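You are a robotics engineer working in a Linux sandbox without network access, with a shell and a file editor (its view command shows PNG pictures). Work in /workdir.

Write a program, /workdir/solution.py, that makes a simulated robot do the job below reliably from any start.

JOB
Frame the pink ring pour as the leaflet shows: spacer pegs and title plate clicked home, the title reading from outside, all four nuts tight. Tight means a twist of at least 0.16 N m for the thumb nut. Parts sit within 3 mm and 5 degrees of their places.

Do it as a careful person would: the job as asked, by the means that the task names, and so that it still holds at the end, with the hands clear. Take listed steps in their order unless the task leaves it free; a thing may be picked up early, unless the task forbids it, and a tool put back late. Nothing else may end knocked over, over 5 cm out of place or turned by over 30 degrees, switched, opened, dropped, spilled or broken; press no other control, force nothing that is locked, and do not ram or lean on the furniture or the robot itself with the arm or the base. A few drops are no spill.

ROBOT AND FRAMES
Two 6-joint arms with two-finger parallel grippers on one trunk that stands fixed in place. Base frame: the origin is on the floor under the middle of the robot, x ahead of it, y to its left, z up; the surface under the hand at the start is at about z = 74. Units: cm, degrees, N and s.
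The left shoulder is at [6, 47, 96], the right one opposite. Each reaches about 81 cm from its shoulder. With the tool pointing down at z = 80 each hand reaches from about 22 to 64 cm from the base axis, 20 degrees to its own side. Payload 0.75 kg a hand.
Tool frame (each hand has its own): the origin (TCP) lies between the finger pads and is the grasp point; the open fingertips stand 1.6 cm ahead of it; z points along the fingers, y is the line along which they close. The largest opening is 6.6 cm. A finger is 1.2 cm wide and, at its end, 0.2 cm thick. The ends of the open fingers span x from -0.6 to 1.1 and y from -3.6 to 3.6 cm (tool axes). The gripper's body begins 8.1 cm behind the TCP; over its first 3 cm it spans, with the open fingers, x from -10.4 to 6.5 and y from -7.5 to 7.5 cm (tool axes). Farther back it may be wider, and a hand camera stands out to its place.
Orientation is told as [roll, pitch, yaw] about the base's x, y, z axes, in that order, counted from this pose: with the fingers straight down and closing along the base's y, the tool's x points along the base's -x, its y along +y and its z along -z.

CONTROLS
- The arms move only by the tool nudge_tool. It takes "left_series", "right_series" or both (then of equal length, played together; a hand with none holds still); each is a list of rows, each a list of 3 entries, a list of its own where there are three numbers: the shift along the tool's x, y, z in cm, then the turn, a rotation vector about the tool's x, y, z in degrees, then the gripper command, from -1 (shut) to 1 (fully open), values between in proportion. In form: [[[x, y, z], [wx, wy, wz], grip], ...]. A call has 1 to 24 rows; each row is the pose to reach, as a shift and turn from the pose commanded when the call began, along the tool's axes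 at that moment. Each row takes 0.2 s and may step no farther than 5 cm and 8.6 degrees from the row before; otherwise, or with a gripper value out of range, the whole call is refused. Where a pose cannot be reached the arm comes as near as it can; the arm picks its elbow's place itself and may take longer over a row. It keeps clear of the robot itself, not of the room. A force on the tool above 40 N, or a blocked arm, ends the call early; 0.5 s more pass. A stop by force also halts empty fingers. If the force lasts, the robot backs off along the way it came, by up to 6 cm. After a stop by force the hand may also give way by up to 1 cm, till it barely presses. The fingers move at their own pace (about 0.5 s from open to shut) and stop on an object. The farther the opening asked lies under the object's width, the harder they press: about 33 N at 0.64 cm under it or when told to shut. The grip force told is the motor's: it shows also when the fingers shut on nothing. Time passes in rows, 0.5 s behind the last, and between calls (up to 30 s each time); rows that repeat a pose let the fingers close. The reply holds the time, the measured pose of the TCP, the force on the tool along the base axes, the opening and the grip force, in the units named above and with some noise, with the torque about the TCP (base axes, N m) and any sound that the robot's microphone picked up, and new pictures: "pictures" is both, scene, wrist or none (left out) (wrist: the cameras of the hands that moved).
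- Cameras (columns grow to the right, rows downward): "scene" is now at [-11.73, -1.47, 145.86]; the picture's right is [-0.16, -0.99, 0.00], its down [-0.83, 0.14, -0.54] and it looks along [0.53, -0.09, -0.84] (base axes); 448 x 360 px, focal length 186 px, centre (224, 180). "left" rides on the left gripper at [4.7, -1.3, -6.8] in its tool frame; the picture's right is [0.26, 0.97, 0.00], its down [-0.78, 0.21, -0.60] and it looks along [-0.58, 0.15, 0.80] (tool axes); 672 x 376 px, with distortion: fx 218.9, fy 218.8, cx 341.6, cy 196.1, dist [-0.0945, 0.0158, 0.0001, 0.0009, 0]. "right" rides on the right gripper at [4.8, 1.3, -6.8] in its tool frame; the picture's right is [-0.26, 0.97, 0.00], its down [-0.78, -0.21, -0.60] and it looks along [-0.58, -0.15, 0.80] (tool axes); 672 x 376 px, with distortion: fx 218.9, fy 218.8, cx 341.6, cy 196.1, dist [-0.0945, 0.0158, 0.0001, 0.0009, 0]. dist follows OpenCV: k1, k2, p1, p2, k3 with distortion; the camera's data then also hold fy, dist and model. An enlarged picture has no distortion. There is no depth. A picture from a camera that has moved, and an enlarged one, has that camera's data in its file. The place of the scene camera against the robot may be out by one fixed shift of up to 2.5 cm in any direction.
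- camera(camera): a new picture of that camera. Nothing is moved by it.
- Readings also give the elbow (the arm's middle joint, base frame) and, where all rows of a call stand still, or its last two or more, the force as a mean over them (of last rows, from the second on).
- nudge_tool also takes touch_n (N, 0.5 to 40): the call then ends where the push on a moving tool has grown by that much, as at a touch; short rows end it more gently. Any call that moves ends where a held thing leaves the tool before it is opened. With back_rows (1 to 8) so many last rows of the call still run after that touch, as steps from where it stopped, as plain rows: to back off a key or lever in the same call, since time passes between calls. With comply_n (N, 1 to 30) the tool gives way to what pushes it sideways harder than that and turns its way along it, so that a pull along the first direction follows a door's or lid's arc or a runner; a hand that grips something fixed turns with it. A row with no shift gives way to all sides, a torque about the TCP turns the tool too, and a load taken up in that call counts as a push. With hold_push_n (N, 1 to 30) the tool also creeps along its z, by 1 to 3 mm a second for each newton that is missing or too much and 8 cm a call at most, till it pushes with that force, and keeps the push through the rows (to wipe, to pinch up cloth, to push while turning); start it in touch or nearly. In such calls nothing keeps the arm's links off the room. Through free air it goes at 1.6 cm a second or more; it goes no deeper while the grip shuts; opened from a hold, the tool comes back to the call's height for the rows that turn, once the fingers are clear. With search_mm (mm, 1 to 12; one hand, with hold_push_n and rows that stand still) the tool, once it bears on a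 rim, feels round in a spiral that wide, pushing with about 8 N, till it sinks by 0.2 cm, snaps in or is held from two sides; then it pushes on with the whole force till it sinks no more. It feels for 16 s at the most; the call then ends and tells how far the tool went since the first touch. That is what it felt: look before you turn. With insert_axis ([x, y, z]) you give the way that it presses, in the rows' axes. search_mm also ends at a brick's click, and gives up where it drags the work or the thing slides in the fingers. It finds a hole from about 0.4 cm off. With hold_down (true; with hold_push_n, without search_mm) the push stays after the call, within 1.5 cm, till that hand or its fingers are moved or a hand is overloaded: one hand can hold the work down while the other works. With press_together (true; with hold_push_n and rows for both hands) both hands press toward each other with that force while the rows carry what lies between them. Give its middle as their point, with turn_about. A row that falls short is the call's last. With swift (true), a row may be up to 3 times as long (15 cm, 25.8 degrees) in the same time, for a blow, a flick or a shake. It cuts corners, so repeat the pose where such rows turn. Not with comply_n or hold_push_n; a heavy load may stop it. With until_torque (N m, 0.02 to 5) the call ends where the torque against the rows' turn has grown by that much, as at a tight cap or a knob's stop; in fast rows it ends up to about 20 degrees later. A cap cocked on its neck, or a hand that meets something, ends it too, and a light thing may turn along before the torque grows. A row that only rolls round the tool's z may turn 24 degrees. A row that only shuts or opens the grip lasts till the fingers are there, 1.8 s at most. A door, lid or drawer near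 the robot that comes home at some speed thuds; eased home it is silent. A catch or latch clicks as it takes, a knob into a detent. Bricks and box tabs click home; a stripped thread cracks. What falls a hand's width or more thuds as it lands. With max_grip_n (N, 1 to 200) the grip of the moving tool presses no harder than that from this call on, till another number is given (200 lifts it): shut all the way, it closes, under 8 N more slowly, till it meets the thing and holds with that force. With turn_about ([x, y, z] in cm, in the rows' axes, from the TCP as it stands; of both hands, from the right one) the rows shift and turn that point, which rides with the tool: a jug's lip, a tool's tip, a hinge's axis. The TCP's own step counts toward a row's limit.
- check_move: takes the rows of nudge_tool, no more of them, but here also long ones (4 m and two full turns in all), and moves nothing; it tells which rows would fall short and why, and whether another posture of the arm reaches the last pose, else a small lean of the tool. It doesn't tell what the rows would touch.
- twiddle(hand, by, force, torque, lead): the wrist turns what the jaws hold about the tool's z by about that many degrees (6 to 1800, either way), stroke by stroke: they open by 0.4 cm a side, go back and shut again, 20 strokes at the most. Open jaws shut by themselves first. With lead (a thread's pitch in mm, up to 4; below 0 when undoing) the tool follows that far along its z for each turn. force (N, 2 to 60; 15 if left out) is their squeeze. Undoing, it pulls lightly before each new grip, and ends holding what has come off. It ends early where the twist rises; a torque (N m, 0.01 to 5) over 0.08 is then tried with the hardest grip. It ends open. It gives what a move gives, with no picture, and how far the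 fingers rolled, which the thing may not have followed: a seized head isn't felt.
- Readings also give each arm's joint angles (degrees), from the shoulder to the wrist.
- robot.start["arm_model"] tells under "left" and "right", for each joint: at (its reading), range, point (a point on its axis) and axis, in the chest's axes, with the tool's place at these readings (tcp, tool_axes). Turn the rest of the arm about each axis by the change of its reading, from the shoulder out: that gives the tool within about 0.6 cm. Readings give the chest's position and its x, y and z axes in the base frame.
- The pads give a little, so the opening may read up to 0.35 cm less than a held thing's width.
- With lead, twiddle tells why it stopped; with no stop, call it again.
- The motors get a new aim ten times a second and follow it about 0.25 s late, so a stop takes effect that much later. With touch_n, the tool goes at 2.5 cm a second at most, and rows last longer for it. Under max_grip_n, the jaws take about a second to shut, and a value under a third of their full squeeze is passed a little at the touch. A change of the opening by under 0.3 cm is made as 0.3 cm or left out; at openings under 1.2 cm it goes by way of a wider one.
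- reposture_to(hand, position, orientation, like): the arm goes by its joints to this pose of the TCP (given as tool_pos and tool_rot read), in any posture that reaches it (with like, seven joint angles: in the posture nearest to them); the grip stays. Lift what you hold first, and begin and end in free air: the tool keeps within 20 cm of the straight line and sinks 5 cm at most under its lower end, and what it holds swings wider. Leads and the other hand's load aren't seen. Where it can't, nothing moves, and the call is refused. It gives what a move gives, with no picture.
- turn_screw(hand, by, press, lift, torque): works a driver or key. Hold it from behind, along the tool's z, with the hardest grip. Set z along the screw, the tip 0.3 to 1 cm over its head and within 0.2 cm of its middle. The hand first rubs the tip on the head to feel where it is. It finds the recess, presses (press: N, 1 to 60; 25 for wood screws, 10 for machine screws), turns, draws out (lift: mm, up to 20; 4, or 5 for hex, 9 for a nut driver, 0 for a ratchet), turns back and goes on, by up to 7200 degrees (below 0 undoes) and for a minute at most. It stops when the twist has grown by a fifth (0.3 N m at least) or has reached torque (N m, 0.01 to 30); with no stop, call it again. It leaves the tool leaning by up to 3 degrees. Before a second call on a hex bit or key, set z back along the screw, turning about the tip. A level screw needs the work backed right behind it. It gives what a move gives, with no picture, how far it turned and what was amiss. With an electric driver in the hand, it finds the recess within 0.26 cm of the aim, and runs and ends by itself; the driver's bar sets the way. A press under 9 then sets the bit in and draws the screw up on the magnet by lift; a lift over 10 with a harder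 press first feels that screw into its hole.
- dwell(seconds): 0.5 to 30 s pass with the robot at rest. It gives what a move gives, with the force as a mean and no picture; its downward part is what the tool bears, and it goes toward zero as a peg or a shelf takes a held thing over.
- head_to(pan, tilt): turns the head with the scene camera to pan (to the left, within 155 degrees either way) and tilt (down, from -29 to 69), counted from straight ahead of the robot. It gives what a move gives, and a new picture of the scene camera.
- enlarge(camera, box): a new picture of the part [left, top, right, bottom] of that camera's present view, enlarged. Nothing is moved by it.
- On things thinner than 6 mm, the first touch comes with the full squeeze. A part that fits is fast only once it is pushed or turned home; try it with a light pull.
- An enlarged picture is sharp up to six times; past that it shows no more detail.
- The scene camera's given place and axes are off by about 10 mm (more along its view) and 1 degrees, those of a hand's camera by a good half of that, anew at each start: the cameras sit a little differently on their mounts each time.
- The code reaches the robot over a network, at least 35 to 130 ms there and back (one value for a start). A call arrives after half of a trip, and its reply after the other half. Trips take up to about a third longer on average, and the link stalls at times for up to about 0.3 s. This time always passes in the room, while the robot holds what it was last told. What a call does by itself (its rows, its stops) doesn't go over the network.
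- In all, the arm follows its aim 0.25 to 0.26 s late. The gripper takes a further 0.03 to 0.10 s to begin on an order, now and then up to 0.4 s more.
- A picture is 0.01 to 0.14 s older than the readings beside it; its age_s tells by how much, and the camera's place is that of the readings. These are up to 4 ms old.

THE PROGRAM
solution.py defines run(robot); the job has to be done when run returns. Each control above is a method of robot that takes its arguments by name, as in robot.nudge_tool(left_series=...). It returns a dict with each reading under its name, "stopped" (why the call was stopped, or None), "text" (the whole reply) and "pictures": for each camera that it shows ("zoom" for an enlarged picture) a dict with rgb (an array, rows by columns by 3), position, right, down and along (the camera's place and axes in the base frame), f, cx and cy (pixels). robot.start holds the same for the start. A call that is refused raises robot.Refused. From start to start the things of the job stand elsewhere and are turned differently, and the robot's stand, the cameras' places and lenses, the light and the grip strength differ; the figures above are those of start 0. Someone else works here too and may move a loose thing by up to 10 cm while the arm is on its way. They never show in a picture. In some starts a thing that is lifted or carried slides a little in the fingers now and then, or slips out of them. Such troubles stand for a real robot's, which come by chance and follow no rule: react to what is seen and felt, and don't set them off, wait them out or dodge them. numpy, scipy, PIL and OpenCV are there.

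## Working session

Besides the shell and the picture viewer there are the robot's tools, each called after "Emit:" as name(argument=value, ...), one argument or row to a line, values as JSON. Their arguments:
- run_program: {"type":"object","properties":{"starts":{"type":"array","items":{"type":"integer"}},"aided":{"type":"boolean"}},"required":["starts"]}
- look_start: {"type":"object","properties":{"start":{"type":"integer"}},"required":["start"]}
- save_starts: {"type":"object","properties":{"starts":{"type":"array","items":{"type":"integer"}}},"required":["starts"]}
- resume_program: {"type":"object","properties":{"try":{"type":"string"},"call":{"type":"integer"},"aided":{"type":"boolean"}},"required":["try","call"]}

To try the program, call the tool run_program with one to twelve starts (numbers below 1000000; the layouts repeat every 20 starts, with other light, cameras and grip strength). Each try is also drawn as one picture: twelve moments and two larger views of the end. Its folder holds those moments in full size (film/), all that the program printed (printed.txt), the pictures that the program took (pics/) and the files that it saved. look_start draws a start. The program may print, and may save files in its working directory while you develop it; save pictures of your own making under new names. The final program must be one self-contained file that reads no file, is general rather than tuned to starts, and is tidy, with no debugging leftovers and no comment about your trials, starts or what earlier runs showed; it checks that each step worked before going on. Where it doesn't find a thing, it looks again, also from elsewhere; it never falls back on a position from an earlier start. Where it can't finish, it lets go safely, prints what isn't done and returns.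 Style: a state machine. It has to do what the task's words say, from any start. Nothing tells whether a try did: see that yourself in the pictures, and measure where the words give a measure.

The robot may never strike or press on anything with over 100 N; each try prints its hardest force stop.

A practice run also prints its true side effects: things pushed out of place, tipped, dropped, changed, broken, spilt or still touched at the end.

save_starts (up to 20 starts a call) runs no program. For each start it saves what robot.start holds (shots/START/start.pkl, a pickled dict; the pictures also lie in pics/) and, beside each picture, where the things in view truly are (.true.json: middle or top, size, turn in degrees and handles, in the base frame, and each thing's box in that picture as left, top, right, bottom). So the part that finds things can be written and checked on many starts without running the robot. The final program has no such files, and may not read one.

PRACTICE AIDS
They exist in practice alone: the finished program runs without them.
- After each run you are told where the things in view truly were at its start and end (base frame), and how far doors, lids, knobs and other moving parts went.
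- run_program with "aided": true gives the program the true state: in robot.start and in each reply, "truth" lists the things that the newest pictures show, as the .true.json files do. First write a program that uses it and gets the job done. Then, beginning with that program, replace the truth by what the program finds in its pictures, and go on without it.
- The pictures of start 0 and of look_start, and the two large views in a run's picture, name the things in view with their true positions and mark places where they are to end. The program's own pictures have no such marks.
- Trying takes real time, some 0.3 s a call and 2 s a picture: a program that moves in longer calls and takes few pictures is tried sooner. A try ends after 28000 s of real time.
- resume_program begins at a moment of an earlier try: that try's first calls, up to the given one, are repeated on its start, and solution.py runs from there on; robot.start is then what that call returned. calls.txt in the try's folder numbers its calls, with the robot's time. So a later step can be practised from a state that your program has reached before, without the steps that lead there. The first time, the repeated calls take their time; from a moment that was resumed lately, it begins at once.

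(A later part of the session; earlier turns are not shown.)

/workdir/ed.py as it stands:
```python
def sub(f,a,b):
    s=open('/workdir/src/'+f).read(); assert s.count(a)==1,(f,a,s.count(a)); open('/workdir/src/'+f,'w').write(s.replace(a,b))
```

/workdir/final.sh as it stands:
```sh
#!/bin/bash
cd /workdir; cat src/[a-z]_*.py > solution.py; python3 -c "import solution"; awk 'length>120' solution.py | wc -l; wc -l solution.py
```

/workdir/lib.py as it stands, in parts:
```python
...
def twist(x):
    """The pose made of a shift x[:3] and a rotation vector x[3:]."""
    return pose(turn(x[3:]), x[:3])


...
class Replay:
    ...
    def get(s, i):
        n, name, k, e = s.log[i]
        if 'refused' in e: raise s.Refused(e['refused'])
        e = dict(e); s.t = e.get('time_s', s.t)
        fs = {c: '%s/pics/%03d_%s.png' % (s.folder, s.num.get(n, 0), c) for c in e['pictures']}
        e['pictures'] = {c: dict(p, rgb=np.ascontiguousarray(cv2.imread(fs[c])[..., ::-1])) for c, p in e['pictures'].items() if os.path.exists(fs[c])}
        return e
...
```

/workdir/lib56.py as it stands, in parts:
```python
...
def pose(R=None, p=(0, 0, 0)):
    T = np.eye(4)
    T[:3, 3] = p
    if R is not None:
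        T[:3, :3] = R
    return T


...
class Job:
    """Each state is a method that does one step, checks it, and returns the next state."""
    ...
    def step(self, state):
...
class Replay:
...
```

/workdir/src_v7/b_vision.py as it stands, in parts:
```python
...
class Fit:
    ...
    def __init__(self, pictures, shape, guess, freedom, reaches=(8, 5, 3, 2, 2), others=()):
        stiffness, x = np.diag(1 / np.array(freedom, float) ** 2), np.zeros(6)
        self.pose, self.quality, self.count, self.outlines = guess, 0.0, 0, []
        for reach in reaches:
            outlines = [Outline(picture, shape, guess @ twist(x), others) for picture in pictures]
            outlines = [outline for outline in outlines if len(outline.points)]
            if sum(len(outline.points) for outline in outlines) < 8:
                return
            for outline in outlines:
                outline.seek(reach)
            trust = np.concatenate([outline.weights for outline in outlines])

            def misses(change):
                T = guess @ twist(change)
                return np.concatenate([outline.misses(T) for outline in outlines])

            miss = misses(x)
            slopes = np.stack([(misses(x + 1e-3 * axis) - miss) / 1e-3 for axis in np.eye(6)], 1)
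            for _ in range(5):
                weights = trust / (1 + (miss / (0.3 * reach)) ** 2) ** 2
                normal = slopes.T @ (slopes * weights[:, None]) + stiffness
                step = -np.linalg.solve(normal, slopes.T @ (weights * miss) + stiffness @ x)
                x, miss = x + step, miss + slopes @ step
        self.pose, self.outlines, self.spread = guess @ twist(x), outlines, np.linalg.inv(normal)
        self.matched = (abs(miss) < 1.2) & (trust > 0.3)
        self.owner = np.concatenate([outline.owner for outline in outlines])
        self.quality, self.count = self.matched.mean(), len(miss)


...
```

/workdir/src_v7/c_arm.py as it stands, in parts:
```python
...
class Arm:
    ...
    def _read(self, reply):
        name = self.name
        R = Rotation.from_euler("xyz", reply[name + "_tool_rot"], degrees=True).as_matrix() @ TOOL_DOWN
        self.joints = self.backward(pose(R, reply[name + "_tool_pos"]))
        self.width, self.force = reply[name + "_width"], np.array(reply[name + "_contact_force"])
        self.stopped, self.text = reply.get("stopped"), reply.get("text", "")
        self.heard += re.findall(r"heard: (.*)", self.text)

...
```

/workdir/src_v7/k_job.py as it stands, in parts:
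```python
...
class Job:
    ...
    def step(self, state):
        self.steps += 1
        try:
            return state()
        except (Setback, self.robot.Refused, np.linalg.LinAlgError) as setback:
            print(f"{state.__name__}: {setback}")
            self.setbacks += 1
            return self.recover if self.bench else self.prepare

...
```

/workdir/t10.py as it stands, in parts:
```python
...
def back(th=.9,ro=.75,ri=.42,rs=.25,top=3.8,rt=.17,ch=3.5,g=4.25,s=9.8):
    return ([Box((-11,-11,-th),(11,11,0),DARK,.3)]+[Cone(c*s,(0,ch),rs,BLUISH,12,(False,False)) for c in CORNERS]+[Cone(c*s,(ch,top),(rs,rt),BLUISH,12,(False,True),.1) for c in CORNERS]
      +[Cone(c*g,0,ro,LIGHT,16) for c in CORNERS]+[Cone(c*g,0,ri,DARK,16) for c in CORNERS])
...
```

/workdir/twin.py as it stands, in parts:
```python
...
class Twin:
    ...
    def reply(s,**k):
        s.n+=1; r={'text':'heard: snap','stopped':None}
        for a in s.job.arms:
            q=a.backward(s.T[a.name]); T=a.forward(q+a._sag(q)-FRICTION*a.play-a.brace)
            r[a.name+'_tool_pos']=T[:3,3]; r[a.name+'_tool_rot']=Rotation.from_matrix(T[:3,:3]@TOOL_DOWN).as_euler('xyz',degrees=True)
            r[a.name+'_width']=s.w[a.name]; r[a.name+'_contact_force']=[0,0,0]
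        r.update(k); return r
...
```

```bash
cd /workdir && cp -r src src_v8 && python3 - <<'E'
from ed import sub
sub('c_arm.py','''        self.width, self.force = reply[name + "_width"], np.array(reply[name + "_contact_force"])
        self.stopped, self.text = reply.get("stopped"), reply.get("text", "")
''','''        self.width, self.stopped, self.text = reply[name + "_width"], reply.get("stopped"), reply.get("text", "")
''')
sub('b_vision.py','''self.pose, self.quality, self.count, self.outlines = guess, 0.0, 0, []''','''self.pose, self.quality, self.count = guess, 0.0, 0''')
sub('b_vision.py','''        self.pose, self.outlines, self.spread = guess @ twist(x), outlines, np.linalg.inv(normal)
        self.matched = (abs(miss) < 1.2) & (trust > 0.3)
        self.owner = np.concatenate([outline.owner for outline in outlines])
        self.quality, self.count = self.matched.mean(), len(miss)
''','''        self.pose, self.spread = guess @ twist(x), np.linalg.inv(normal)
        self.quality, self.count = np.mean((abs(miss) < 1.2) & (trust > 0.3)), len(miss)
''')
sub('k_job.py','''except (Setback, self.robot.Refused, np.linalg.LinAlgError) as setback:''','''except (Setback, self.robot.Refused, ValueError) as setback:''')
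E
grep -n "\.owner\|\.matched\|\.kept\|\.outlines\|\.force" src/[a-z]_*.py; python3 -c "import numpy as np; print(np.linalg.LinAlgError.__mro__)"
```

```text
src/b_vision.py:203:        self.kept = picture.unblocked(apply(T, rows[:, :3]), others)
src/b_vision.py:205:            self.kept &= ~solid.hides(rows[:, :3], eye) | (owner == i)
src/b_vision.py:206:        rows, self.owner = rows[self.kept], owner[self.kept]
src/b_vision.py:211:        middles = np.array([solid.middle for solid in shape])[self.owner]
src/b_vision.py:215:        self.tones = np.array([solid.tone or (0, 0, 0) for solid in shape])[self.owner] * rows[:, 6:] * lit_from_above
(<class 'numpy.linalg.LinAlgError'>, <class 'ValueError'>, <class 'Exception'>, <class 'BaseException'>, <class 'object'>)
```

```bash
cd /workdir && sed -i 's/self\.kept/kept/g; s/self\.owner/owner/g' src/b_vision.py && sed -n 195,216p src/b_vision.py && ./final.sh && cp solution.py clean_057.py && diff clean_056.py solution.py | grep -c '^[<>]' && cat > an69.py <<'E'
import sys,time,io,contextlib,importlib
from lib56 import Replay
res=[]
for name in ('clean_056','solution'):
    S=importlib.import_module(name); r=Replay('runs/056_start100'); job=S.Job(r); state=job.prepare; k=0
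    try:
        while state and r.n<150: state=job.step(state); k+=1
    except SystemExit as e: print(e)
    print(name,k,r.n,job.setbacks,len(job.bench.filled),job.bench.back[:3,3],[t.pose[:2,3].round(3).tolist() for t in job.bench.loose][:4])
E
python3 an69.py
```

```text
class Outline:
    """The visible edge points of a shape in one picture, with their inward normals in pixels."""

    def __init__(self, picture, shape, T, others=()):
        eye = apply(inverse(T), picture.camera[:3, 3])
        rows = [solid.edges(eye) for solid in shape]
        owner = np.concatenate([np.full(len(r), i) for i, r in enumerate(rows)])
        rows = np.concatenate(rows)
        kept = picture.unblocked(apply(T, rows[:, :3]), others)
        for i, solid in enumerate(shape):
            kept &= ~solid.hides(rows[:, :3], eye) | (owner == i)
        rows, owner = rows[kept], owner[kept]
        self.picture, self.points = picture, rows[:, :3]
        self.pixels = picture.pixels(apply(T, self.points))
        self.along = unit(picture.pixels(apply(T, self.points + 0.01 * rows[:, 3:6])) - self.pixels)
        normals = self.along[:, ::-1] * [-1, 1]
        middles = np.array([solid.middle for solid in shape])[owner]
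        inward = picture.pixels(apply(T, self.points + 0.01 * unit(middles - self.points))) - self.pixels
        self.normals = normals * np.where((normals * inward).sum(1) < 0, -1, 1)[:, None]
        lit_from_above = T[2, 2] > 0.5
        self.tones = np.array([solid.tone or (0, 0, 0) for solid in shape])[owner] * rows[:, 6:] * lit_from_above

0
2438 solution.py
23
clean_056 15 168 0 2 [ 46.62 -11.55  75.71] [[49.879, 11.985], [48.601, -27.58], [48.427, -44.424], [48.531, -33.204]]
solution 15 168 0 2 [ 46.62 -11.55  75.71] [[49.879, 11.985], [48.601, -27.58], [48.427, -44.424], [48.531, -33.204]]
```

Emit:
run_program(
  starts=[201,203,205,207,208,209,210,213,215,219],
  aided=false,
)

```text
start 201: the program ran to its end; ended at 2111 s after 1389 calls; force stops 0; side effects: none; picture: runs/057_start201/film.png
truly, at the start (base frame, cm): frame back middle [45.8, 10.3, 77.0], turned -90.0 degrees; pink ring pour middle [48.5, 33.8, 77.9], turned -90.0 degrees; drilled rail middle [47.9, -16.9, 76.0], turned -180.0 degrees; plain rail middle [47.8, -5.7, 76.0], turned -180.0 degrees; plain rail middle [47.9, -11.3, 76.0], turned -180.0 degrees; plain rail middle [48.0, -22.5, 76.0], turned -180.0 degrees; spacer peg middle [33.1, 27.2, 75.8], turned 41.0 degrees; spacer peg middle [35.6, 47.5, 75.9], turned -104.0 degrees; spacer peg middle [28.7, 47.5, 75.9], turned -8.0 degrees; spacer peg middle [28.8, 18.5, 75.9], turned 110.0 degrees; thumb nut middle [28.0, -3.6, 75.2], turned -128.0 degrees; thumb nut middle [36.1, -30.2, 74.6], turned 81.0 degrees; thumb nut middle [32.2, -13.7, 75.2], turned -67.0 degrees; thumb nut middle [30.8, -21.5, 75.2], turned -91.0 degrees; title plate middle [30.4, 2.9, 75.1], turned -15.0 degrees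; framing work board middle [44.0, 10.2, 75.5], turned -90.0 degrees
truly, at the end (base frame, cm): frame back middle [45.5, 9.8, 77.0], turned -88.0 degrees; pink ring pour middle [45.5, 9.8, 77.4], turned -87.0 degrees; drilled rail middle [35.6, 9.4, 77.1], turned -88.0 degrees; plain rail middle [55.3, 10.1, 77.1], turned 92.0 degrees; plain rail middle [45.8, -0.1, 77.1], turned 2.0 degrees; plain rail middle [45.0, 19.6, 77.1], turned -178.0 degrees; thumb nut middle [36.1, -0.4, 79.1], turned -17.0 degrees; thumb nut middle [35.3, 19.2, 79.1], turned -4.0 degrees; thumb nut middle [55.6, 0.3, 79.1], turned 27.0 degrees; thumb nut middle [54.9, 19.9, 79.1], turned 64.0 degrees; title plate middle [35.6, 9.4, 78.5], turned -88.0 degrees
take: the left arm was stopped: out of reach
relay: no lower rail can be brought to its seat
take: the upper rail is not where it was seen
relay: no upper rail can be brought to its seat
The picture is framed.

start 203: the program ran to its end; ended at 1687 s after 1055 calls; force stops 0; side effects: none; picture: runs/057_start203/film.png
truly, at the start (base frame, cm): frame back middle [46.8, -6.0, 77.0], turned -90.0 degrees; pink ring pour middle [49.8, 17.5, 77.9], turned -90.0 degrees; drilled rail middle [48.8, -33.2, 76.0], turned -180.0 degrees; plain rail middle [48.8, -22.0, 76.0], turned -180.0 degrees; plain rail middle [48.8, -27.6, 76.0], turned -180.0 degrees; plain rail middle [48.8, -38.8, 76.0], turned -180.0 degrees; spacer peg middle [39.3, 18.7, 75.8], turned -109.0 degrees; spacer peg middle [30.3, 13.8, 75.9], turned -114.0 degrees; spacer peg middle [32.6, 7.8, 75.9], turned -77.0 degrees; spacer peg middle [50.2, 29.1, 75.9], turned 11.0 degrees; thumb nut middle [29.0, -34.2, 75.2],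 turned -9.0 degrees; thumb nut middle [33.4, -32.2, 75.2], turned 48.0 degrees; thumb nut middle [31.6, -14.8, 75.2], turned -71.0 degrees; thumb nut middle [41.6, -45.2, 74.6], turned 5.0 degrees; title plate middle [30.5, -9.3, 75.2], turned 102.0 degrees; framing work board middle [45.0, -6.0, 75.5], turned -90.0 degrees
truly, at the end (base frame, cm): frame back middle [47.3, -6.3, 77.0], turned -92.0 degrees; pink ring pour middle [47.4, -6.2, 77.5], turned -92.0 degrees; drilled rail middle [37.5, -5.8, 77.1], turned -92.0 degrees; plain rail middle [57.2, -6.7, 77.1], turned -92.0 degrees; plain rail middle [47.0, -16.0, 77.1], turned -2.0 degrees; plain rail middle [47.7, 3.6, 77.1], turned -2.0 degrees; thumb nut middle [56.8, -16.4, 79.1], turned 169.0 degrees; thumb nut middle [37.9, 3.9, 79.1], turned -176.0 degrees; thumb nut middle [37.2, -15.7, 79.1], turned -118.0 degrees; thumb nut middle [57.5, 3.2, 79.1], turned 123.0 degrees; title plate middle [37.5, -5.8, 78.5], turned -92.0 degrees
insert: the upper rail is not to be seen in the fingers
The picture is framed.

start 205: the program ran to its end; ended at 1758 s after 1132 calls; force stops 0; side effects: none; picture: runs/057_start205/film.png
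truly, at the start (base frame, cm): frame back middle [51.8, 4.0, 77.0], turned -90.0 degrees; pink ring pour middle [54.8, 27.5, 77.9], turned -90.0 degrees; drilled rail middle [53.7, -23.2, 76.0], turned 180.0 degrees; plain rail middle [53.8, -12.0, 76.0], turned 180.0 degrees; plain rail middle [53.8, -17.6, 76.0], turned 180.0 degrees; plain rail middle [53.7, -28.8, 76.0], turned 180.0 degrees; spacer peg middle [42.1, 17.2, 75.8], turned -171.0 degrees; spacer peg middle [41.8, 42.8, 75.3], turned 107.0 degrees; spacer peg middle [35.6, 24.7, 75.9], turned 68.0 degrees; spacer peg middle [35.9, 11.1, 75.9], turned 2.0 degrees; thumb nut middle [35.6, 17.9, 75.2], turned -115.0 degrees; thumb nut middle [34.8, -11.2, 75.2], turned 118.0 degrees; thumb nut middle [61.6, -32.5, 75.2], turned -85.0 degrees; thumb nut middle [35.9, -4.7, 75.2], turned -34.0 degrees; title plate middle [41.9, 24.7, 75.7], turned -5.0 degrees; framing work board middle [50.0, 4.0, 75.5], turned -90.0 degrees
truly, at the end (base frame, cm): frame back middle [49.7, 0.9, 77.0], turned -90.0 degrees; pink ring pour middle [49.7, 0.9, 77.5], turned -89.0 degrees; drilled rail middle [40.0, 0.9, 77.1], turned -90.0 degrees; plain rail middle [59.6, 0.9, 77.1], turned -90.0 degrees; plain rail middle [49.7, 10.8, 77.1], turned 0.0 degrees; plain rail middle [49.8, -8.9, 77.1], turned 0.0 degrees; thumb nut middle [59.6, -8.9, 79.1], turned -30.0 degrees; thumb nut middle [59.5, 10.7, 79.1], turned -58.0 degrees; thumb nut middle [39.9, 10.7, 79.1], turned -155.0 degrees; title plate middle [40.0, 0.9, 78.5], turned -90.0 degrees
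take: the spacer peg is not where it was seen
insert: the left arm was stopped: stopped in row 5 (left hand): the held thing left the tool; the commanded pose is now the measured one
The picture is framed.

start 207: the program ran to its end; ended at 1595 s after 1014 calls; force stops 0; side effects: none; picture: runs/057_start207/film.png
truly, at the start (base frame, cm): frame back middle [46.8, -6.0, 77.0], turned -90.0 degrees; pink ring pour middle [49.7, 17.5, 77.9], turned -90.0 degrees; drilled rail middle [48.8, -33.2, 76.0], turned -180.0 degrees; plain rail middle [48.8, -22.0, 76.0], turned -180.0 degrees; plain rail middle [48.8, -27.6, 76.0], turned -180.0 degrees; plain rail middle [48.8, -38.8, 76.0], turned -180.0 degrees; spacer peg middle [37.0, 32.6, 75.3], turned 84.0 degrees; spacer peg middle [29.6, 21.4, 75.9], turned -159.0 degrees; spacer peg middle [30.3, 0.4, 75.9], turned -15.0 degrees; spacer peg middle [32.2, 10.7, 75.9], turned 14.0 degrees; thumb nut middle [32.3, -12.6, 75.2], turned 80.0 degrees; thumb nut middle [32.2, -37.8, 75.2], turned -38.0 degrees; thumb nut middle [41.1, -45.0, 74.9], turned 106.0 degrees; thumb nut middle [30.1, -42.4, 75.2], turned 100.0 degrees; title plate middle [32.0, -28.9, 75.1], turned -153.0 degrees; framing work board middle [45.0, -6.0, 75.5], turned -90.0 degrees
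truly, at the end (base frame, cm): frame back middle [46.6, -5.8, 77.0], turned -89.0 degrees; pink ring pour middle [46.7, -5.8, 77.4], turned -89.0 degrees; drilled rail middle [36.9, -5.9, 77.1], turned -89.0 degrees; plain rail middle [56.4, -5.8, 77.1], turned -89.0 degrees; plain rail middle [46.5, 4.0, 77.1], turned 0.0 degrees; plain rail middle [46.8, -15.7, 77.1], turned 1.0 degrees; thumb nut middle [56.3, 4.1, 79.1], turned -83.0 degrees; thumb nut middle [37.0, -15.7, 79.1], turned -128.0 degrees; thumb nut middle [36.7, 3.9, 79.1], turned -152.0 degrees; title plate middle [36.9, -5.9, 78.5], turned -89.0 degrees
take: the spacer peg is not where it was seen
The picture is framed.

start 208: the program ran to its end; ended at 1679 s after 1090 calls; force stops 0; side effects: none; picture: runs/057_start208/film.png
truly, at the start (base frame, cm): frame back middle [46.8, 4.0, 77.0], turned -90.0 degrees; pink ring pour middle [49.7, 27.5, 77.9], turned -90.0 degrees; drilled rail middle [48.8, -23.2, 76.0], turned -180.0 degrees; plain rail middle [48.8, -12.0, 76.0], turned -180.0 degrees; plain rail middle [48.8, -17.6, 76.0], turned -180.0 degrees; plain rail middle [48.8, -28.8, 76.0], turned -180.0 degrees; spacer peg middle [38.8, 40.3, 75.9], turned 105.0 degrees; spacer peg middle [29.3, 35.3, 75.9], turned -41.0 degrees; spacer peg middle [33.0, 42.8, 75.3], turned 115.0 degrees; spacer peg middle [32.2, 28.5, 75.9], turned -66.0 degrees; thumb nut middle [31.4, -6.6, 75.2], turned -82.0 degrees; thumb nut middle [40.1, -35.0, 74.9], turned 0.0 degrees; thumb nut middle [30.7, -34.9, 74.9], turned 126.0 degrees; thumb nut middle [29.5, -26.8, 75.2], turned 148.0 degrees; title plate middle [31.3, 11.2, 75.1], turned 88.0 degrees; framing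 work board middle [45.0, 4.0, 75.5], turned -90.0 degrees
truly, at the end (base frame, cm): frame back middle [46.6, 5.0, 77.0], turned -86.0 degrees; pink ring pour middle [46.6, 4.9, 77.4], turned -86.0 degrees; drilled rail middle [36.7, 4.3, 77.1], turned -86.0 degrees; plain rail middle [56.4, 5.6, 77.1], turned -86.0 degrees; plain rail middle [45.8, 14.8, 77.1], turned 4.0 degrees; plain rail middle [47.4, -4.8, 77.1], turned 4.0 degrees; thumb nut middle [37.5, -5.5, 79.1], turned 28.0 degrees; thumb nut middle [57.1, -4.1, 79.1], turned -45.0 degrees; thumb nut middle [36.1, 14.0, 79.1], turned 101.0 degrees; title plate middle [36.7, 4.3, 78.5], turned -86.0 degrees
The picture is framed.

start 209: the program ran to its end; ended at 1814 s after 1132 calls; force stops 0; side effects: none; picture: runs/057_start209/film.png
truly, at the start (base frame, cm): frame back middle [46.8, -6.0, 77.0], turned -90.0 degrees; pink ring pour middle [49.8, 17.5, 77.9], turned -90.0 degrees; drilled rail middle [42.1, -34.0, 76.0], turned 175.0 degrees; plain rail middle [48.8, -22.0, 76.0], turned -180.0 degrees; plain rail middle [48.8, -27.6, 76.0], turned -180.0 degrees; plain rail middle [48.8, -38.8, 76.0], turned -180.0 degrees; spacer peg middle [30.4, 15.6, 75.9], turned -122.0 degrees; spacer peg middle [29.3, 6.5, 75.9], turned 61.0 degrees; spacer peg middle [47.7, 30.1, 75.9], turned -13.0 degrees; spacer peg middle [34.7, 33.2, 75.2], turned 73.0 degrees; thumb nut middle [35.1, -23.8, 75.2], turned 8.0 degrees; thumb nut middle [33.2, -17.2, 75.2], turned -64.0 degrees; thumb nut middle [29.8, -29.0, 75.2], turned -166.0 degrees; thumb nut middle [58.2, -44.9, 74.9], turned 173.0 degrees; title plate middle [35.6, 7.5, 75.1], turned -176.0 degrees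; framing work board middle [45.0, -6.0, 75.5], turned -90.0 degrees
truly, at the end (base frame, cm): frame back middle [46.6, -5.9, 77.0], turned -90.0 degrees; pink ring pour middle [46.6, -5.8, 77.4], turned -89.0 degrees; drilled rail middle [36.8, -5.9, 77.1], turned -89.0 degrees; plain rail middle [56.4, -5.9, 77.1], turned -89.0 degrees; plain rail middle [46.4, 3.9, 77.1], turned 0.0 degrees; plain rail middle [46.7, -15.7, 77.1], turned 0.0 degrees; thumb nut middle [56.3, 4.0, 79.1], turned -156.0 degrees; thumb nut middle [36.7, 3.8, 79.1], turned -108.0 degrees; thumb nut middle [36.8, -15.8, 79.1], turned 86.0 degrees; title plate middle [36.8, -5.9, 78.5], turned -89.0 degrees
The picture is framed.

start 210: the program ran to its end; ended at 794 s after 441 calls; force stops 0; side effects: frame rail2 on the floor; frame rail3 on the floor; frame nut1 on the floor; frame nut3 on the floor; picture: runs/057_start210/film.png
truly, at the start (base frame, cm): frame back middle [46.8, -11.0, 77.0], turned -90.0 degrees; pink ring pour middle [49.7, 12.5, 77.9], turned -90.0 degrees; drilled rail middle [48.8, -38.2, 76.0], turned -180.0 degrees; plain rail middle [48.8, -27.0, 76.0], turned -180.0 degrees; plain rail middle [48.8, -32.6, 76.0], turned -180.0 degrees; plain rail middle [48.8, -43.8, 76.0], turned -180.0 degrees; spacer peg middle [30.9, 15.3, 75.9], turned -57.0 degrees; spacer peg middle [33.8, 9.8, 75.8], turned -163.0 degrees; spacer peg middle [29.6, 21.1, 75.9], turned -173.0 degrees; spacer peg middle [29.6, -13.9, 75.8], turned 36.0 degrees; thumb nut middle [29.4, -1.3, 75.2], turned 32.0 degrees; thumb nut middle [29.2, -42.9, 75.2], turned 75.0 degrees; thumb nut middle [31.4, -6.6, 75.2], turned -29.0 degrees; thumb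 nut middle [35.0, -44.1, 75.2], turned 90.0 degrees; title plate middle [31.4, -19.9, 75.1], turned -99.0 degrees; framing work board middle [45.0, -11.0, 75.5], turned -90.0 degrees
truly, at the end (base frame, cm): frame back middle [41.8, -46.8, 76.9], turned -177.0 degrees; pink ring pour middle [41.9, -46.9, 77.4], turned -178.0 degrees; drilled rail middle [41.4, -37.7, 77.1], turned 179.0 degrees; plain rail middle [29.5, -50.2, 75.9], turned 95.0 degrees; plain rail middle [7.0, -71.7, 1.2], turned 122.0 degrees; spacer peg middle [37.8, -51.2, 76.1], turned -131.0 degrees; spacer peg middle [45.8, -42.4, 76.4], turned 127.0 degrees; spacer peg middle [46.3, -50.8, 76.1], turned 39.0 degrees; spacer peg middle [37.4, -42.7, 76.3], turned -145.0 degrees; thumb nut middle [29.4, -1.3, 75.2], turned 32.0 degrees; thumb nut middle [31.4, -6.6, 75.2], turned -29.0 degrees; title plate middle [31.4, -19.9, 75.1], turned -99.0 degrees
insert: the drilled rail does not go in
survey: the frame is not to be seen
survey: the frame is not to be seen
survey: the frame is not to be seen
survey: the frame is not to be seen
survey: the frame is not to be seen
survey: the frame is not to be seen
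survey: the frame is not to be seen
survey: the frame is not to be seen
survey: the frame is not to be seen
survey: the frame is not to be seen
survey: the frame is not to be seen
survey: the frame is not to be seen
survey: the frame is not to be seen
survey: the frame is not to be seen
survey: the frame is not to be seen
survey: the frame is not to be seen
survey: the frame is not to be seen
survey: the frame is not to be seen
survey: the frame is not to be seen
survey: the frame is not to be seen
survey: the frame is not to be seen
survey: the frame is not to be seen
survey: the frame is not to be seen
survey: the frame is not to be seen
survey: the frame is not to be seen
survey: the frame is not to be seen
survey: the frame is not to be seen
survey: the frame is not to be seen
survey: the frame is not to be seen
survey: the frame is not to be seen
survey: the frame is not to be seen
survey: the frame is not to be seen
survey: the frame is not to be seen
survey: the frame is not to be seen
survey: the frame is not to be seen
survey: the frame is not to be seen
survey: the frame is not to be seen
survey: the frame is not to be seen
survey: the frame is not to be seen
Not done: drilled rail, lower rail, upper rail, upper rail, thumb nut, thumb nut, thumb nut, thumb nut, title plate.

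start 213: the program ran to its end; ended at 1596 s after 1018 calls; force stops 0; side effects: none; picture: runs/057_start213/film.png
truly, at the start (base frame, cm): frame back middle [46.8, -11.0, 77.0], turned -90.0 degrees; pink ring pour middle [49.8, 12.5, 77.9], turned -90.0 degrees; drilled rail middle [43.8, -37.0, 76.0], turned -180.0 degrees; plain rail middle [48.7, -27.0, 76.0], turned -180.0 degrees; plain rail middle [48.7, -32.6, 76.0], turned -180.0 degrees; plain rail middle [48.7, -43.8, 76.0], turned -180.0 degrees; spacer peg middle [44.8, 24.4, 75.9], turned 30.0 degrees; spacer peg middle [32.7, 28.2, 75.3], turned -152.0 degrees; spacer peg middle [30.6, 11.8, 75.9], turned -145.0 degrees; spacer peg middle [29.9, 17.1, 75.9], turned -178.0 degrees; thumb nut middle [30.9, -24.0, 75.2], turned 10.0 degrees; thumb nut middle [34.7, -47.7, 75.2], turned 175.0 degrees; thumb nut middle [29.3, -14.5, 75.2], turned -48.0 degrees; thumb nut middle [29.3, -39.8, 75.2], turned 180.0 degrees; title plate middle [31.0, 0.5, 75.1], turned 71.0 degrees; framing work board middle [45.0, -11.0, 75.5], turned -90.0 degrees
truly, at the end (base frame, cm): frame back middle [46.5, -10.7, 77.0], turned -90.0 degrees; pink ring pour middle [46.5, -10.7, 77.4], turned -89.0 degrees; drilled rail middle [36.6, -10.6, 77.1], turned -90.0 degrees; plain rail middle [56.3, -10.6, 77.1], turned -90.0 degrees; plain rail middle [46.5, -0.8, 77.1], turned 0.0 degrees; plain rail middle [46.4, -20.5, 77.1], turned 0.0 degrees; spacer peg middle [50.7, -6.5, 76.3], turned -151.0 degrees; spacer peg middle [42.2, -14.9, 76.3], turned -115.0 degrees; spacer peg middle [50.7, -14.9, 76.3], turned 91.0 degrees; thumb nut middle [36.7, -0.9, 79.1], turned -4.0 degrees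; thumb nut middle [56.3, -0.9, 79.1], turned 87.0 degrees; thumb nut middle [36.7, -20.5, 79.1], turned 72.0 degrees; title plate middle [36.6, -10.6, 78.5], turned -90.0 degrees
The picture is framed.

start 215: the program ran to its end; ended at 1805 s after 1145 calls; force stops 0; side effects: none; picture: runs/057_start215/film.png
truly, at the start (base frame, cm): frame back middle [51.8, 4.0, 77.0], turned -90.0 degrees; pink ring pour middle [54.7, 27.5, 77.9], turned -90.0 degrees; drilled rail middle [53.8, -23.2, 76.0], turned -180.0 degrees; plain rail middle [53.8, -12.0, 76.0], turned -180.0 degrees; plain rail middle [53.8, -17.6, 76.0], turned -180.0 degrees; plain rail middle [53.8, -28.8, 76.0], turned -180.0 degrees; spacer peg middle [37.0, 34.1, 75.9], turned 31.0 degrees; spacer peg middle [54.8, 38.6, 75.9], turned -73.0 degrees; spacer peg middle [39.0, 23.6, 75.9], turned 133.0 degrees; spacer peg middle [41.3, 42.7, 75.3], turned 160.0 degrees; thumb nut middle [34.0, -8.7, 75.2], turned -7.0 degrees; thumb nut middle [51.7, -32.6, 75.2], turned 157.0 degrees; thumb nut middle [38.8, -17.2, 75.2], turned 170.0 degrees; thumb nut middle [55.5, -33.0, 75.2], turned -8.0 degrees; title plate middle [35.7, 7.5, 75.5], turned -63.0 degrees; framing work board middle [50.0, 4.0, 75.5], turned -90.0 degrees
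truly, at the end (base frame, cm): frame back middle [52.3, 4.3, 77.0], turned -90.0 degrees; pink ring pour middle [52.3, 4.3, 77.4], turned -90.0 degrees; drilled rail middle [42.4, 4.4, 77.1], turned -90.0 degrees; plain rail middle [62.1, 4.2, 77.1], turned -90.0 degrees; plain rail middle [52.3, 14.1, 77.1], turned 0.0 degrees; plain rail middle [52.2, -5.6, 77.1], turned 0.0 degrees; thumb nut middle [42.5, 14.1, 79.1], turned -37.0 degrees; thumb nut middle [62.1, 14.1, 79.1], turned -8.0 degrees; thumb nut middle [42.5, -5.5, 79.1], turned 52.0 degrees; thumb nut middle [62.1, -5.5, 79.1], turned 100.0 degrees; title plate middle [42.4, 4.4, 78.5], turned -90.0 degrees
The picture is framed.

start 219: the program ran to its end; ended at 1714 s after 1121 calls; force stops 0; side effects: none; picture: runs/057_start219/film.png
truly, at the start (base frame, cm): frame back middle [46.8, 4.0, 77.0], turned -90.0 degrees; pink ring pour middle [49.8, 27.5, 77.9], turned -90.0 degrees; drilled rail middle [48.7, -23.2, 76.0], turned 180.0 degrees; plain rail middle [48.7, -12.0, 76.0], turned 180.0 degrees; plain rail middle [48.7, -17.6, 76.0], turned 180.0 degrees; plain rail middle [48.7, -28.8, 76.0], turned 180.0 degrees; spacer peg middle [29.1, 28.2, 75.9], turned 17.0 degrees; spacer peg middle [32.0, 17.2, 75.9], turned -144.0 degrees; spacer peg middle [40.8, 40.9, 75.9], turned -153.0 degrees; spacer peg middle [29.6, 22.1, 75.9], turned -176.0 degrees; thumb nut middle [29.4, -25.5, 75.2], turned -3.0 degrees; thumb nut middle [37.1, -35.0, 74.9], turned 104.0 degrees; thumb nut middle [29.3, -33.2, 75.2], turned 124.0 degrees; thumb nut middle [31.5, -17.5, 75.2], turned 77.0 degrees; title plate middle [29.1, -3.9, 75.1], turned -78.0 degrees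; framing work board middle [45.0, 4.0, 75.5], turned -90.0 degrees
truly, at the end (base frame, cm): frame back middle [47.1, 4.5, 77.0], turned -87.0 degrees; pink ring pour middle [47.1, 4.5, 77.4], turned -88.0 degrees; drilled rail middle [37.2, 4.0, 77.1], turned -87.0 degrees; plain rail middle [56.9, 5.0, 77.1], turned -87.0 degrees; plain rail middle [46.6, 14.3, 77.1], turned 2.0 degrees; plain rail middle [47.6, -5.3, 77.1], turned 3.0 degrees; thumb nut middle [36.8, 13.8, 79.1], turned -57.0 degrees; thumb nut middle [37.8, -5.7, 79.1], turned 111.0 degrees; thumb nut middle [57.4, -4.8, 79.1], turned -149.0 degrees; thumb nut middle [56.4, 14.8, 79.1], turned -96.0 degrees; title plate middle [37.2, 4.0, 78.5], turned -87.0 degrees
The picture is framed.
```

```bash
cd /workdir && cmp solution.py clean_057.py && echo same && ls runs/057_start210 && ls runs/057_start210/film | head -20 && cat runs/057_start210/printed.txt | uniq -c | head -30 && wc -l runs/057_start210/calls.txt
```

```text
same
calls.txt
film
film.png
pics
printed.txt
solution.py
00_0s.png
01_26s.png
02_55s.png
03_96s.png
04_133s.png
05_192s.png
06_239s.png
07_338s.png
08_470s.png
09_619s.png
10_689s.png
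11_794s.png
      1 insert: the drilled rail does not go in
     39 survey: the frame is not to be seen
      1 Not done: drilled rail, lower rail, upper rail, upper rail, thumb nut, thumb nut, thumb nut, thumb nut, title plate.
441 runs/057_start210/calls.txt
```

View /workdir/runs/057_start210/film.png

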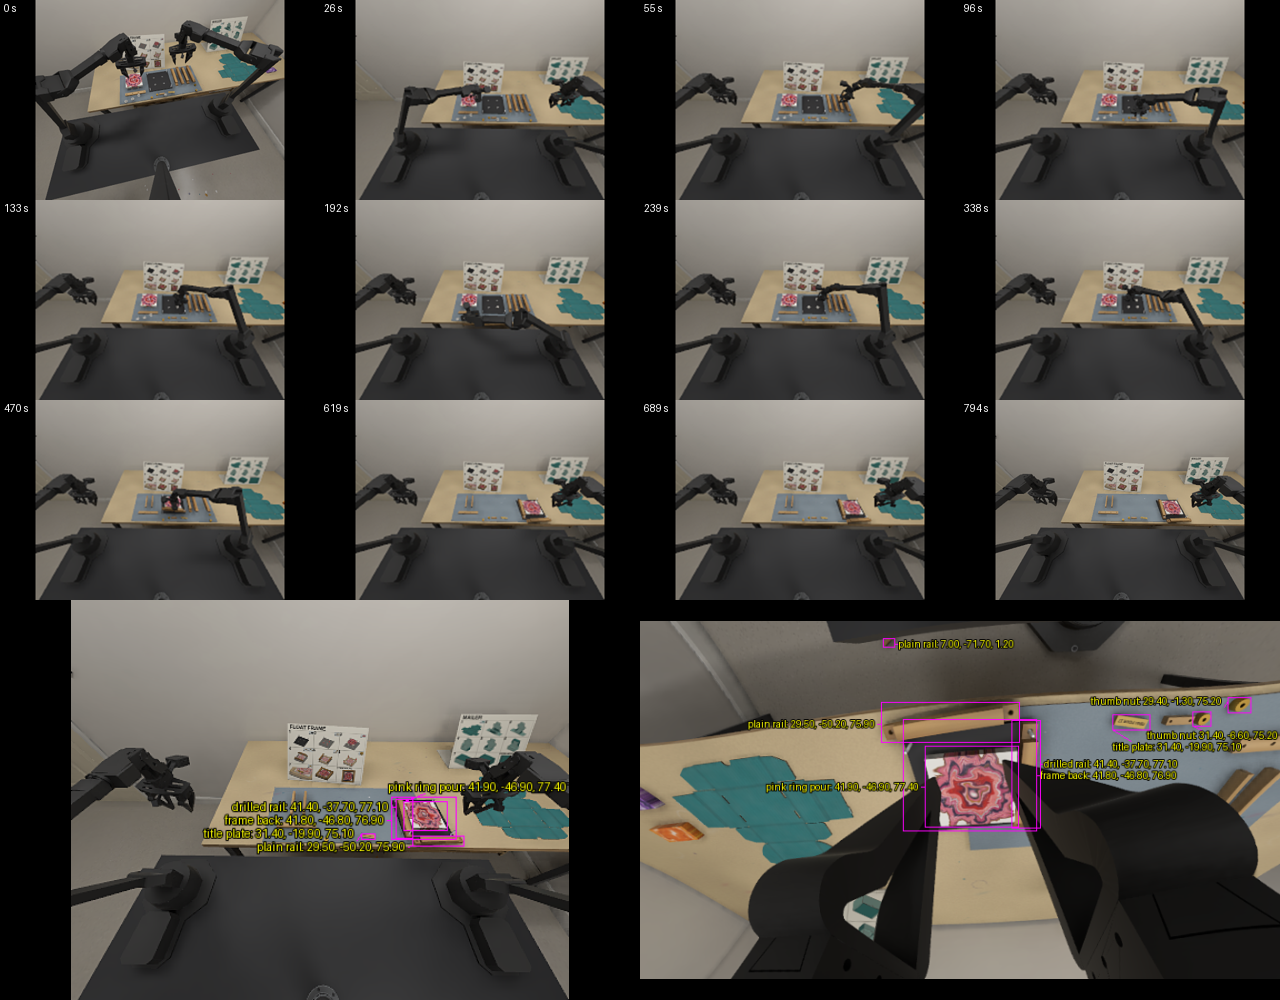

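```bash
cd /workdir && cat src/k_job.py
```

```text
# ---------------------------------------------------------------------------- the state machine

class Job:
    """Each state is a method that does one step, checks it, and returns the next state."""

    MOST_STEPS, MOST_SETBACKS = 400, 40

    def __init__(self, robot):
        self.robot, self.overview = robot, Overview(robot)
        self.arms = Arm(robot, "left"), Arm(robot, "right")
        self.bench = self.hands = self.turner = self.fitter = None
        self.seat = None  # the seat that is being filled
        self.place = None  # where on the frame the held part is to go
        self.placed = False  # whether a part lies on the seat, not yet found to be fast
        self.seen = None  # how that part was last seen, in the seat's axes
        self.origin = None  # where the picture was taken from
        self.station = None  # where the frame is being brought
        self.steps = self.setbacks = self.tries = self.doubts = self.searches = self.homeward = 0

    def run(self, state):
        while state and self.steps < self.MOST_STEPS and self.setbacks < self.MOST_SETBACKS:
            state = self.step(state)
        self.finish()

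    def step(self, state):
        self.steps += 1
        try:
            return state()
        except (Setback, self.robot.Refused, ValueError) as setback:
            print(f"{state.__name__}: {setback}")
            self.setbacks += 1
            return self.recover if self.bench else self.prepare

    # getting ready

    def prepare(self):
        """Find the frame back, and learn from it where the hands truly are."""
        for arm in self.arms:
            arm.resync()
            arm.park()
        pan, tilt = HEAD_AIMS[self.setbacks % len(HEAD_AIMS)]
        self.robot.head_to(pan=pan, tilt=tilt)
        first = self.overview.find_back()
        calibration = Calibration(self.arms, first)
        for arm in self.arms:
            used = calibration.learn(arm)
            arm.park()
            if used < 5:
                raise Setback(f"the {arm.name} hand hardly sees the frame back")
        last = self.overview.find_back()
        if np.linalg.norm(np.subtract(*self.overview.wide.pixels([first[:3, 3], last[:3, 3]]))) > 0.6:
            raise Setback("the frame back has moved")
        self.bench = Bench(self.overview, calibration.back, last)
        self.hands = Hands(self.arms, self.bench)
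        self.turner, self.fitter = Turner(self.hands), Fitter(self.hands)
        return self.survey

    def survey(self):
        for arm in self.arms:
            arm.park()
        self.bench.survey()
        return self.choose

    def search(self):
        """A part is missing: look again with the head, and then over the whole board with the hands."""
        bench, self.searches = self.bench, self.searches + 1
        if self.searches > 4:
            return None
        self.survey()
        points = [apply(bench.back @ self.seat.pose, (0, 0, -2))] if self.seat else []
        points += [apply(bench.board, (x + 2 * self.searches, side * y, 0))
                   for x, side in ((-15, 1), (-2, -1)) for y in range(-30, 31, 12)]
        for point in points:
            if self.missing():
                self.hands.look_for(self.missing(), point)
        if not self.missing():
            return self.choose
        bench.refuted.clear()
        return self.survey

    # deciding

    def due(self):
        """The open seats of the leaflet's present step."""
        return next(filter(None, map(self.bench.open_seats, STEPS)), [])

    def missing(self):
        """The kinds of which fewer parts are known than that step needs."""
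        kinds = [seat.kind for seat in self.due()]
        return {kind for kind in kinds if len(self.bench.things(kind)) < kinds.count(kind)}

    def choose(self):
        self.tries = 0
        if any(not self.searches or not self.bench.things(kind) for kind in self.missing()):
            return self.search
        if any(map(self.hands.needs_righting, self.bench.loose)):
            return self.stand_up
        if PAINTING_SEAT in self.due():
            self.seat = PAINTING_SEAT
            return self.take_painting
        if self.due():
            self.station, self.seat = self.turner.plan(self.due())
            return self.take if self.station is self.bench.back else self.make_room
        self.station, self.homeward = self.bench.home, self.homeward + 1
        return None if near(self.bench.back, self.station, 4, 25) or self.homeward > 2 else self.turn_frame

    # moving the frame and the parts about

    def make_room(self):
        """Put aside what the turning frame would hit."""
        self.survey()
        for thing in self.turner.in_the_way():
            _, spot = self.hands.best_spot(thing)
            if spot is not None:
                return self.shift_to(thing, spot, self.make_room)
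        return self.turn_frame

    def turn_frame(self):
        self.tries += 1
        self.turner.drag(self.station)
        if self.tries < 6 and not near(self.bench.back, self.station, 0.8 + 0.5 * self.tries, 3 + 3 * self.tries):
            return self.turn_frame
        self.turner.tried.append(self.station)
        return self.choose

    def stand_up(self):
        """Swing a part that has fallen over toward upright, and let it settle."""
        hands, thing = self.hands, next(filter(self.hands.needs_righting, self.bench.loose))
        way = hands.best_righting(thing)
        if way is None:
            thing.remembered = False
            hands.failures.append(thing.pose @ holding((0, 0, 0)))
            raise Setback(f"no hand reaches the fallen {thing.kind.name}")
        target = hands.fetch(thing, way.target, thing.kind.rolling)
        if target is None:
            return self.choose
        hands.set_down(target)
        thing.remembered = thing.has_fallen()
        return self.survey

    def relay(self):
        """No hand can bring a part to the seat from where it lies, so one is first put where a hand can."""
        place = self.bench.back @ self.seat.pose
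        options = [(*self.hands.best_spot(thing, place), thing) for thing in self.candidates()]
        _, spot, thing = min(options, key=lambda option: option[0])
        if spot is not None:
            return self.shift_to(thing, spot, self.take)
        for thing in self.candidates():
            if self.hands.confirm(thing, self.hands.look_from(thing.pose[:3, 3], 8)):
                self.turner.dead_ends.append(place)
        raise Setback(f"no {thing.kind.name} can be brought to its seat")

    def shift_to(self, thing, spot, then):
        target = self.hands.fetch(thing, spot, thing.kind.holds)
        if target is None:
            self.hands.failures.append(thing.pose @ holding((0, 0, 0)))
            return self.choose
        self.hands.set_down(target)
        return then

    # filling a seat

    def candidates(self):
        """The parts for the seat. Those that have come to lie on the frame go first, if a hand can take them."""
        things = self.bench.things(self.seat.kind)
        strays = filter(self.bench.is_over_frame, things)
        return [thing for thing in strays if self.hands.best_spot(thing)[1] is not None] or things

    def take(self):
        hands, kind = self.hands, self.seat.kind
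        place = self.bench.back @ self.seat.pose
        way = cheapest(hands.best_way(thing, place, kind.mounting) for thing in self.candidates())
        if way is None:
            return self.relay
        target = hands.fetch(way.thing, place, kind.mounting)
        if target is None:
            return self.choose
        self.place, self.tries = inverse(self.bench.back) @ target, 0
        return self.insert

    def take_painting(self):
        thing = self.bench.things(PAINTINGS)[0]
        self.fitter.take_painting(thing)
        self.place = self.seat.pose
        if not self.bench.is_over_frame(thing):
            self.origin = thing.pose
        return self.insert

    def insert(self):
        self.placed, self.tries = True, self.tries + 1
        if self.fitter.insert(self.place):
            self.tries = 0
            return self.verify
        if self.tries < 3:
            return self.insert
        self.hands.failures.append(self.hands.arm.goal)
        self.placed = False
        raise Setback(f"the {self.seat.kind.name} does not go in")

    def verify(self):
        """Look at the seat, and tell from what is seen and what was felt whether it is done."""
        hands, bench, seat, kind = self.hands, self.bench, self.seat, self.seat.kind
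        middle = (bench.back @ seat.pose)[:3, 3]
        in_view = self.tries == 0 and kind is not PAINTINGS and distance(hands.arm.goal, pose(None, middle)) < 9
        wide = hands.arm.look() if in_view else hands.look_from(middle, 7 if kind.small else 13)
        self.seen, self.tries = self.fitter.measure(seat, wide), self.tries + 1
        caught, done = self.fitter.judge(kind, self.seen)
        self.doubts = 0 if caught else self.doubts + 1
        if done:
            bench.filled.append(seat)
            self.placed, self.searches, self.doubts, self.turner.tried = False, 0, 0, []
            return self.choose
        if caught and self.tries < {PAINTINGS: 3, PEGS: 5}.get(kind, 12):
            return self.fasten
        if not caught and self.doubts < (3 if self.seen is None else 2):
            hands.failures.append(hands.arm.goal)
            return self.verify
        self.placed, self.doubts = False, 0
        if self.seen is None:
            raise Setback(f"the {kind.name} is not on its seat")
        if kind is NUTS and caught and self.seen[2, 3] < 0.6:
            return None
        bench.loose.append(Thing(kind, bench.seen_back @ seat.pose @ self.seen, True))
        return self.choose

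    def fasten(self):
        kind, seen = self.seat.kind, self.bench.seen_back @ self.seat.pose @ self.seen
        if kind is NUTS:
            self.fitter.tighten(seen, self.seen[2, 3])
        elif kind is PAINTINGS:
            self.fitter.nudge_painting(seen)
        else:
            self.fitter.press(kind, seen)
        return self.verify

    # setbacks and the end

    def recover(self):
        """Get the hand clear and empty, and find out how things stand."""
        self.empty_hand()
        return self.verify if self.placed else self.survey

    def empty_hand(self):
        """A held part is put back on the board, unless it may be caught on its seat."""
        hands, arm = self.hands, self.hands.arm
        thing, hands.thing = hands.thing, None
        if thing and self.placed:
            away = np.linalg.norm((inverse(self.bench.back @ self.seat.pose) @ arm.tool() @ hands.held)[:3, 3])
            thing, self.placed = thing if away > 1.1 else None, away < 4
        if thing is None or arm.width < 0.8:
            if arm.tool()[2, 3] < CARRY_HEIGHT - 2:
                arm.open_to(WIDEST if tilt_of(arm.goal) < 125 else arm.width + 0.8)
                arm.withdraw()
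            arm.resync()
            return
        if arm.tool()[2, 3] < CARRY_HEIGHT:
            arm.move(shift(z=4) @ arm.goal, 0.8, rest=2)
        arm.resync()
        hands.thing, self.placed = thing, False
        if thing.kind is PAINTINGS:
            hands.carry(self.origin @ propped(19), 1.5)
            self.fitter.lay_painting(shift(z=-0.4) @ self.origin)
        else:
            hands.put_down()

    def finish(self):
        for _ in range(3):
            try:
                if self.bench:
                    self.empty_hand()
                for arm in self.arms:
                    arm.park()
                break
            except (Setback, self.robot.Refused) as setback:
                print(f"finish: {setback}")
        undone = [seat.kind.name for seat in (self.bench.open_seats(SEATS) if self.bench else SEATS)]
        print("Not done: " + ", ".join(undone) + "." if undone else "The picture is framed.")


def run(robot):
    job = Job(robot)
    job.run(job.prepare)
```

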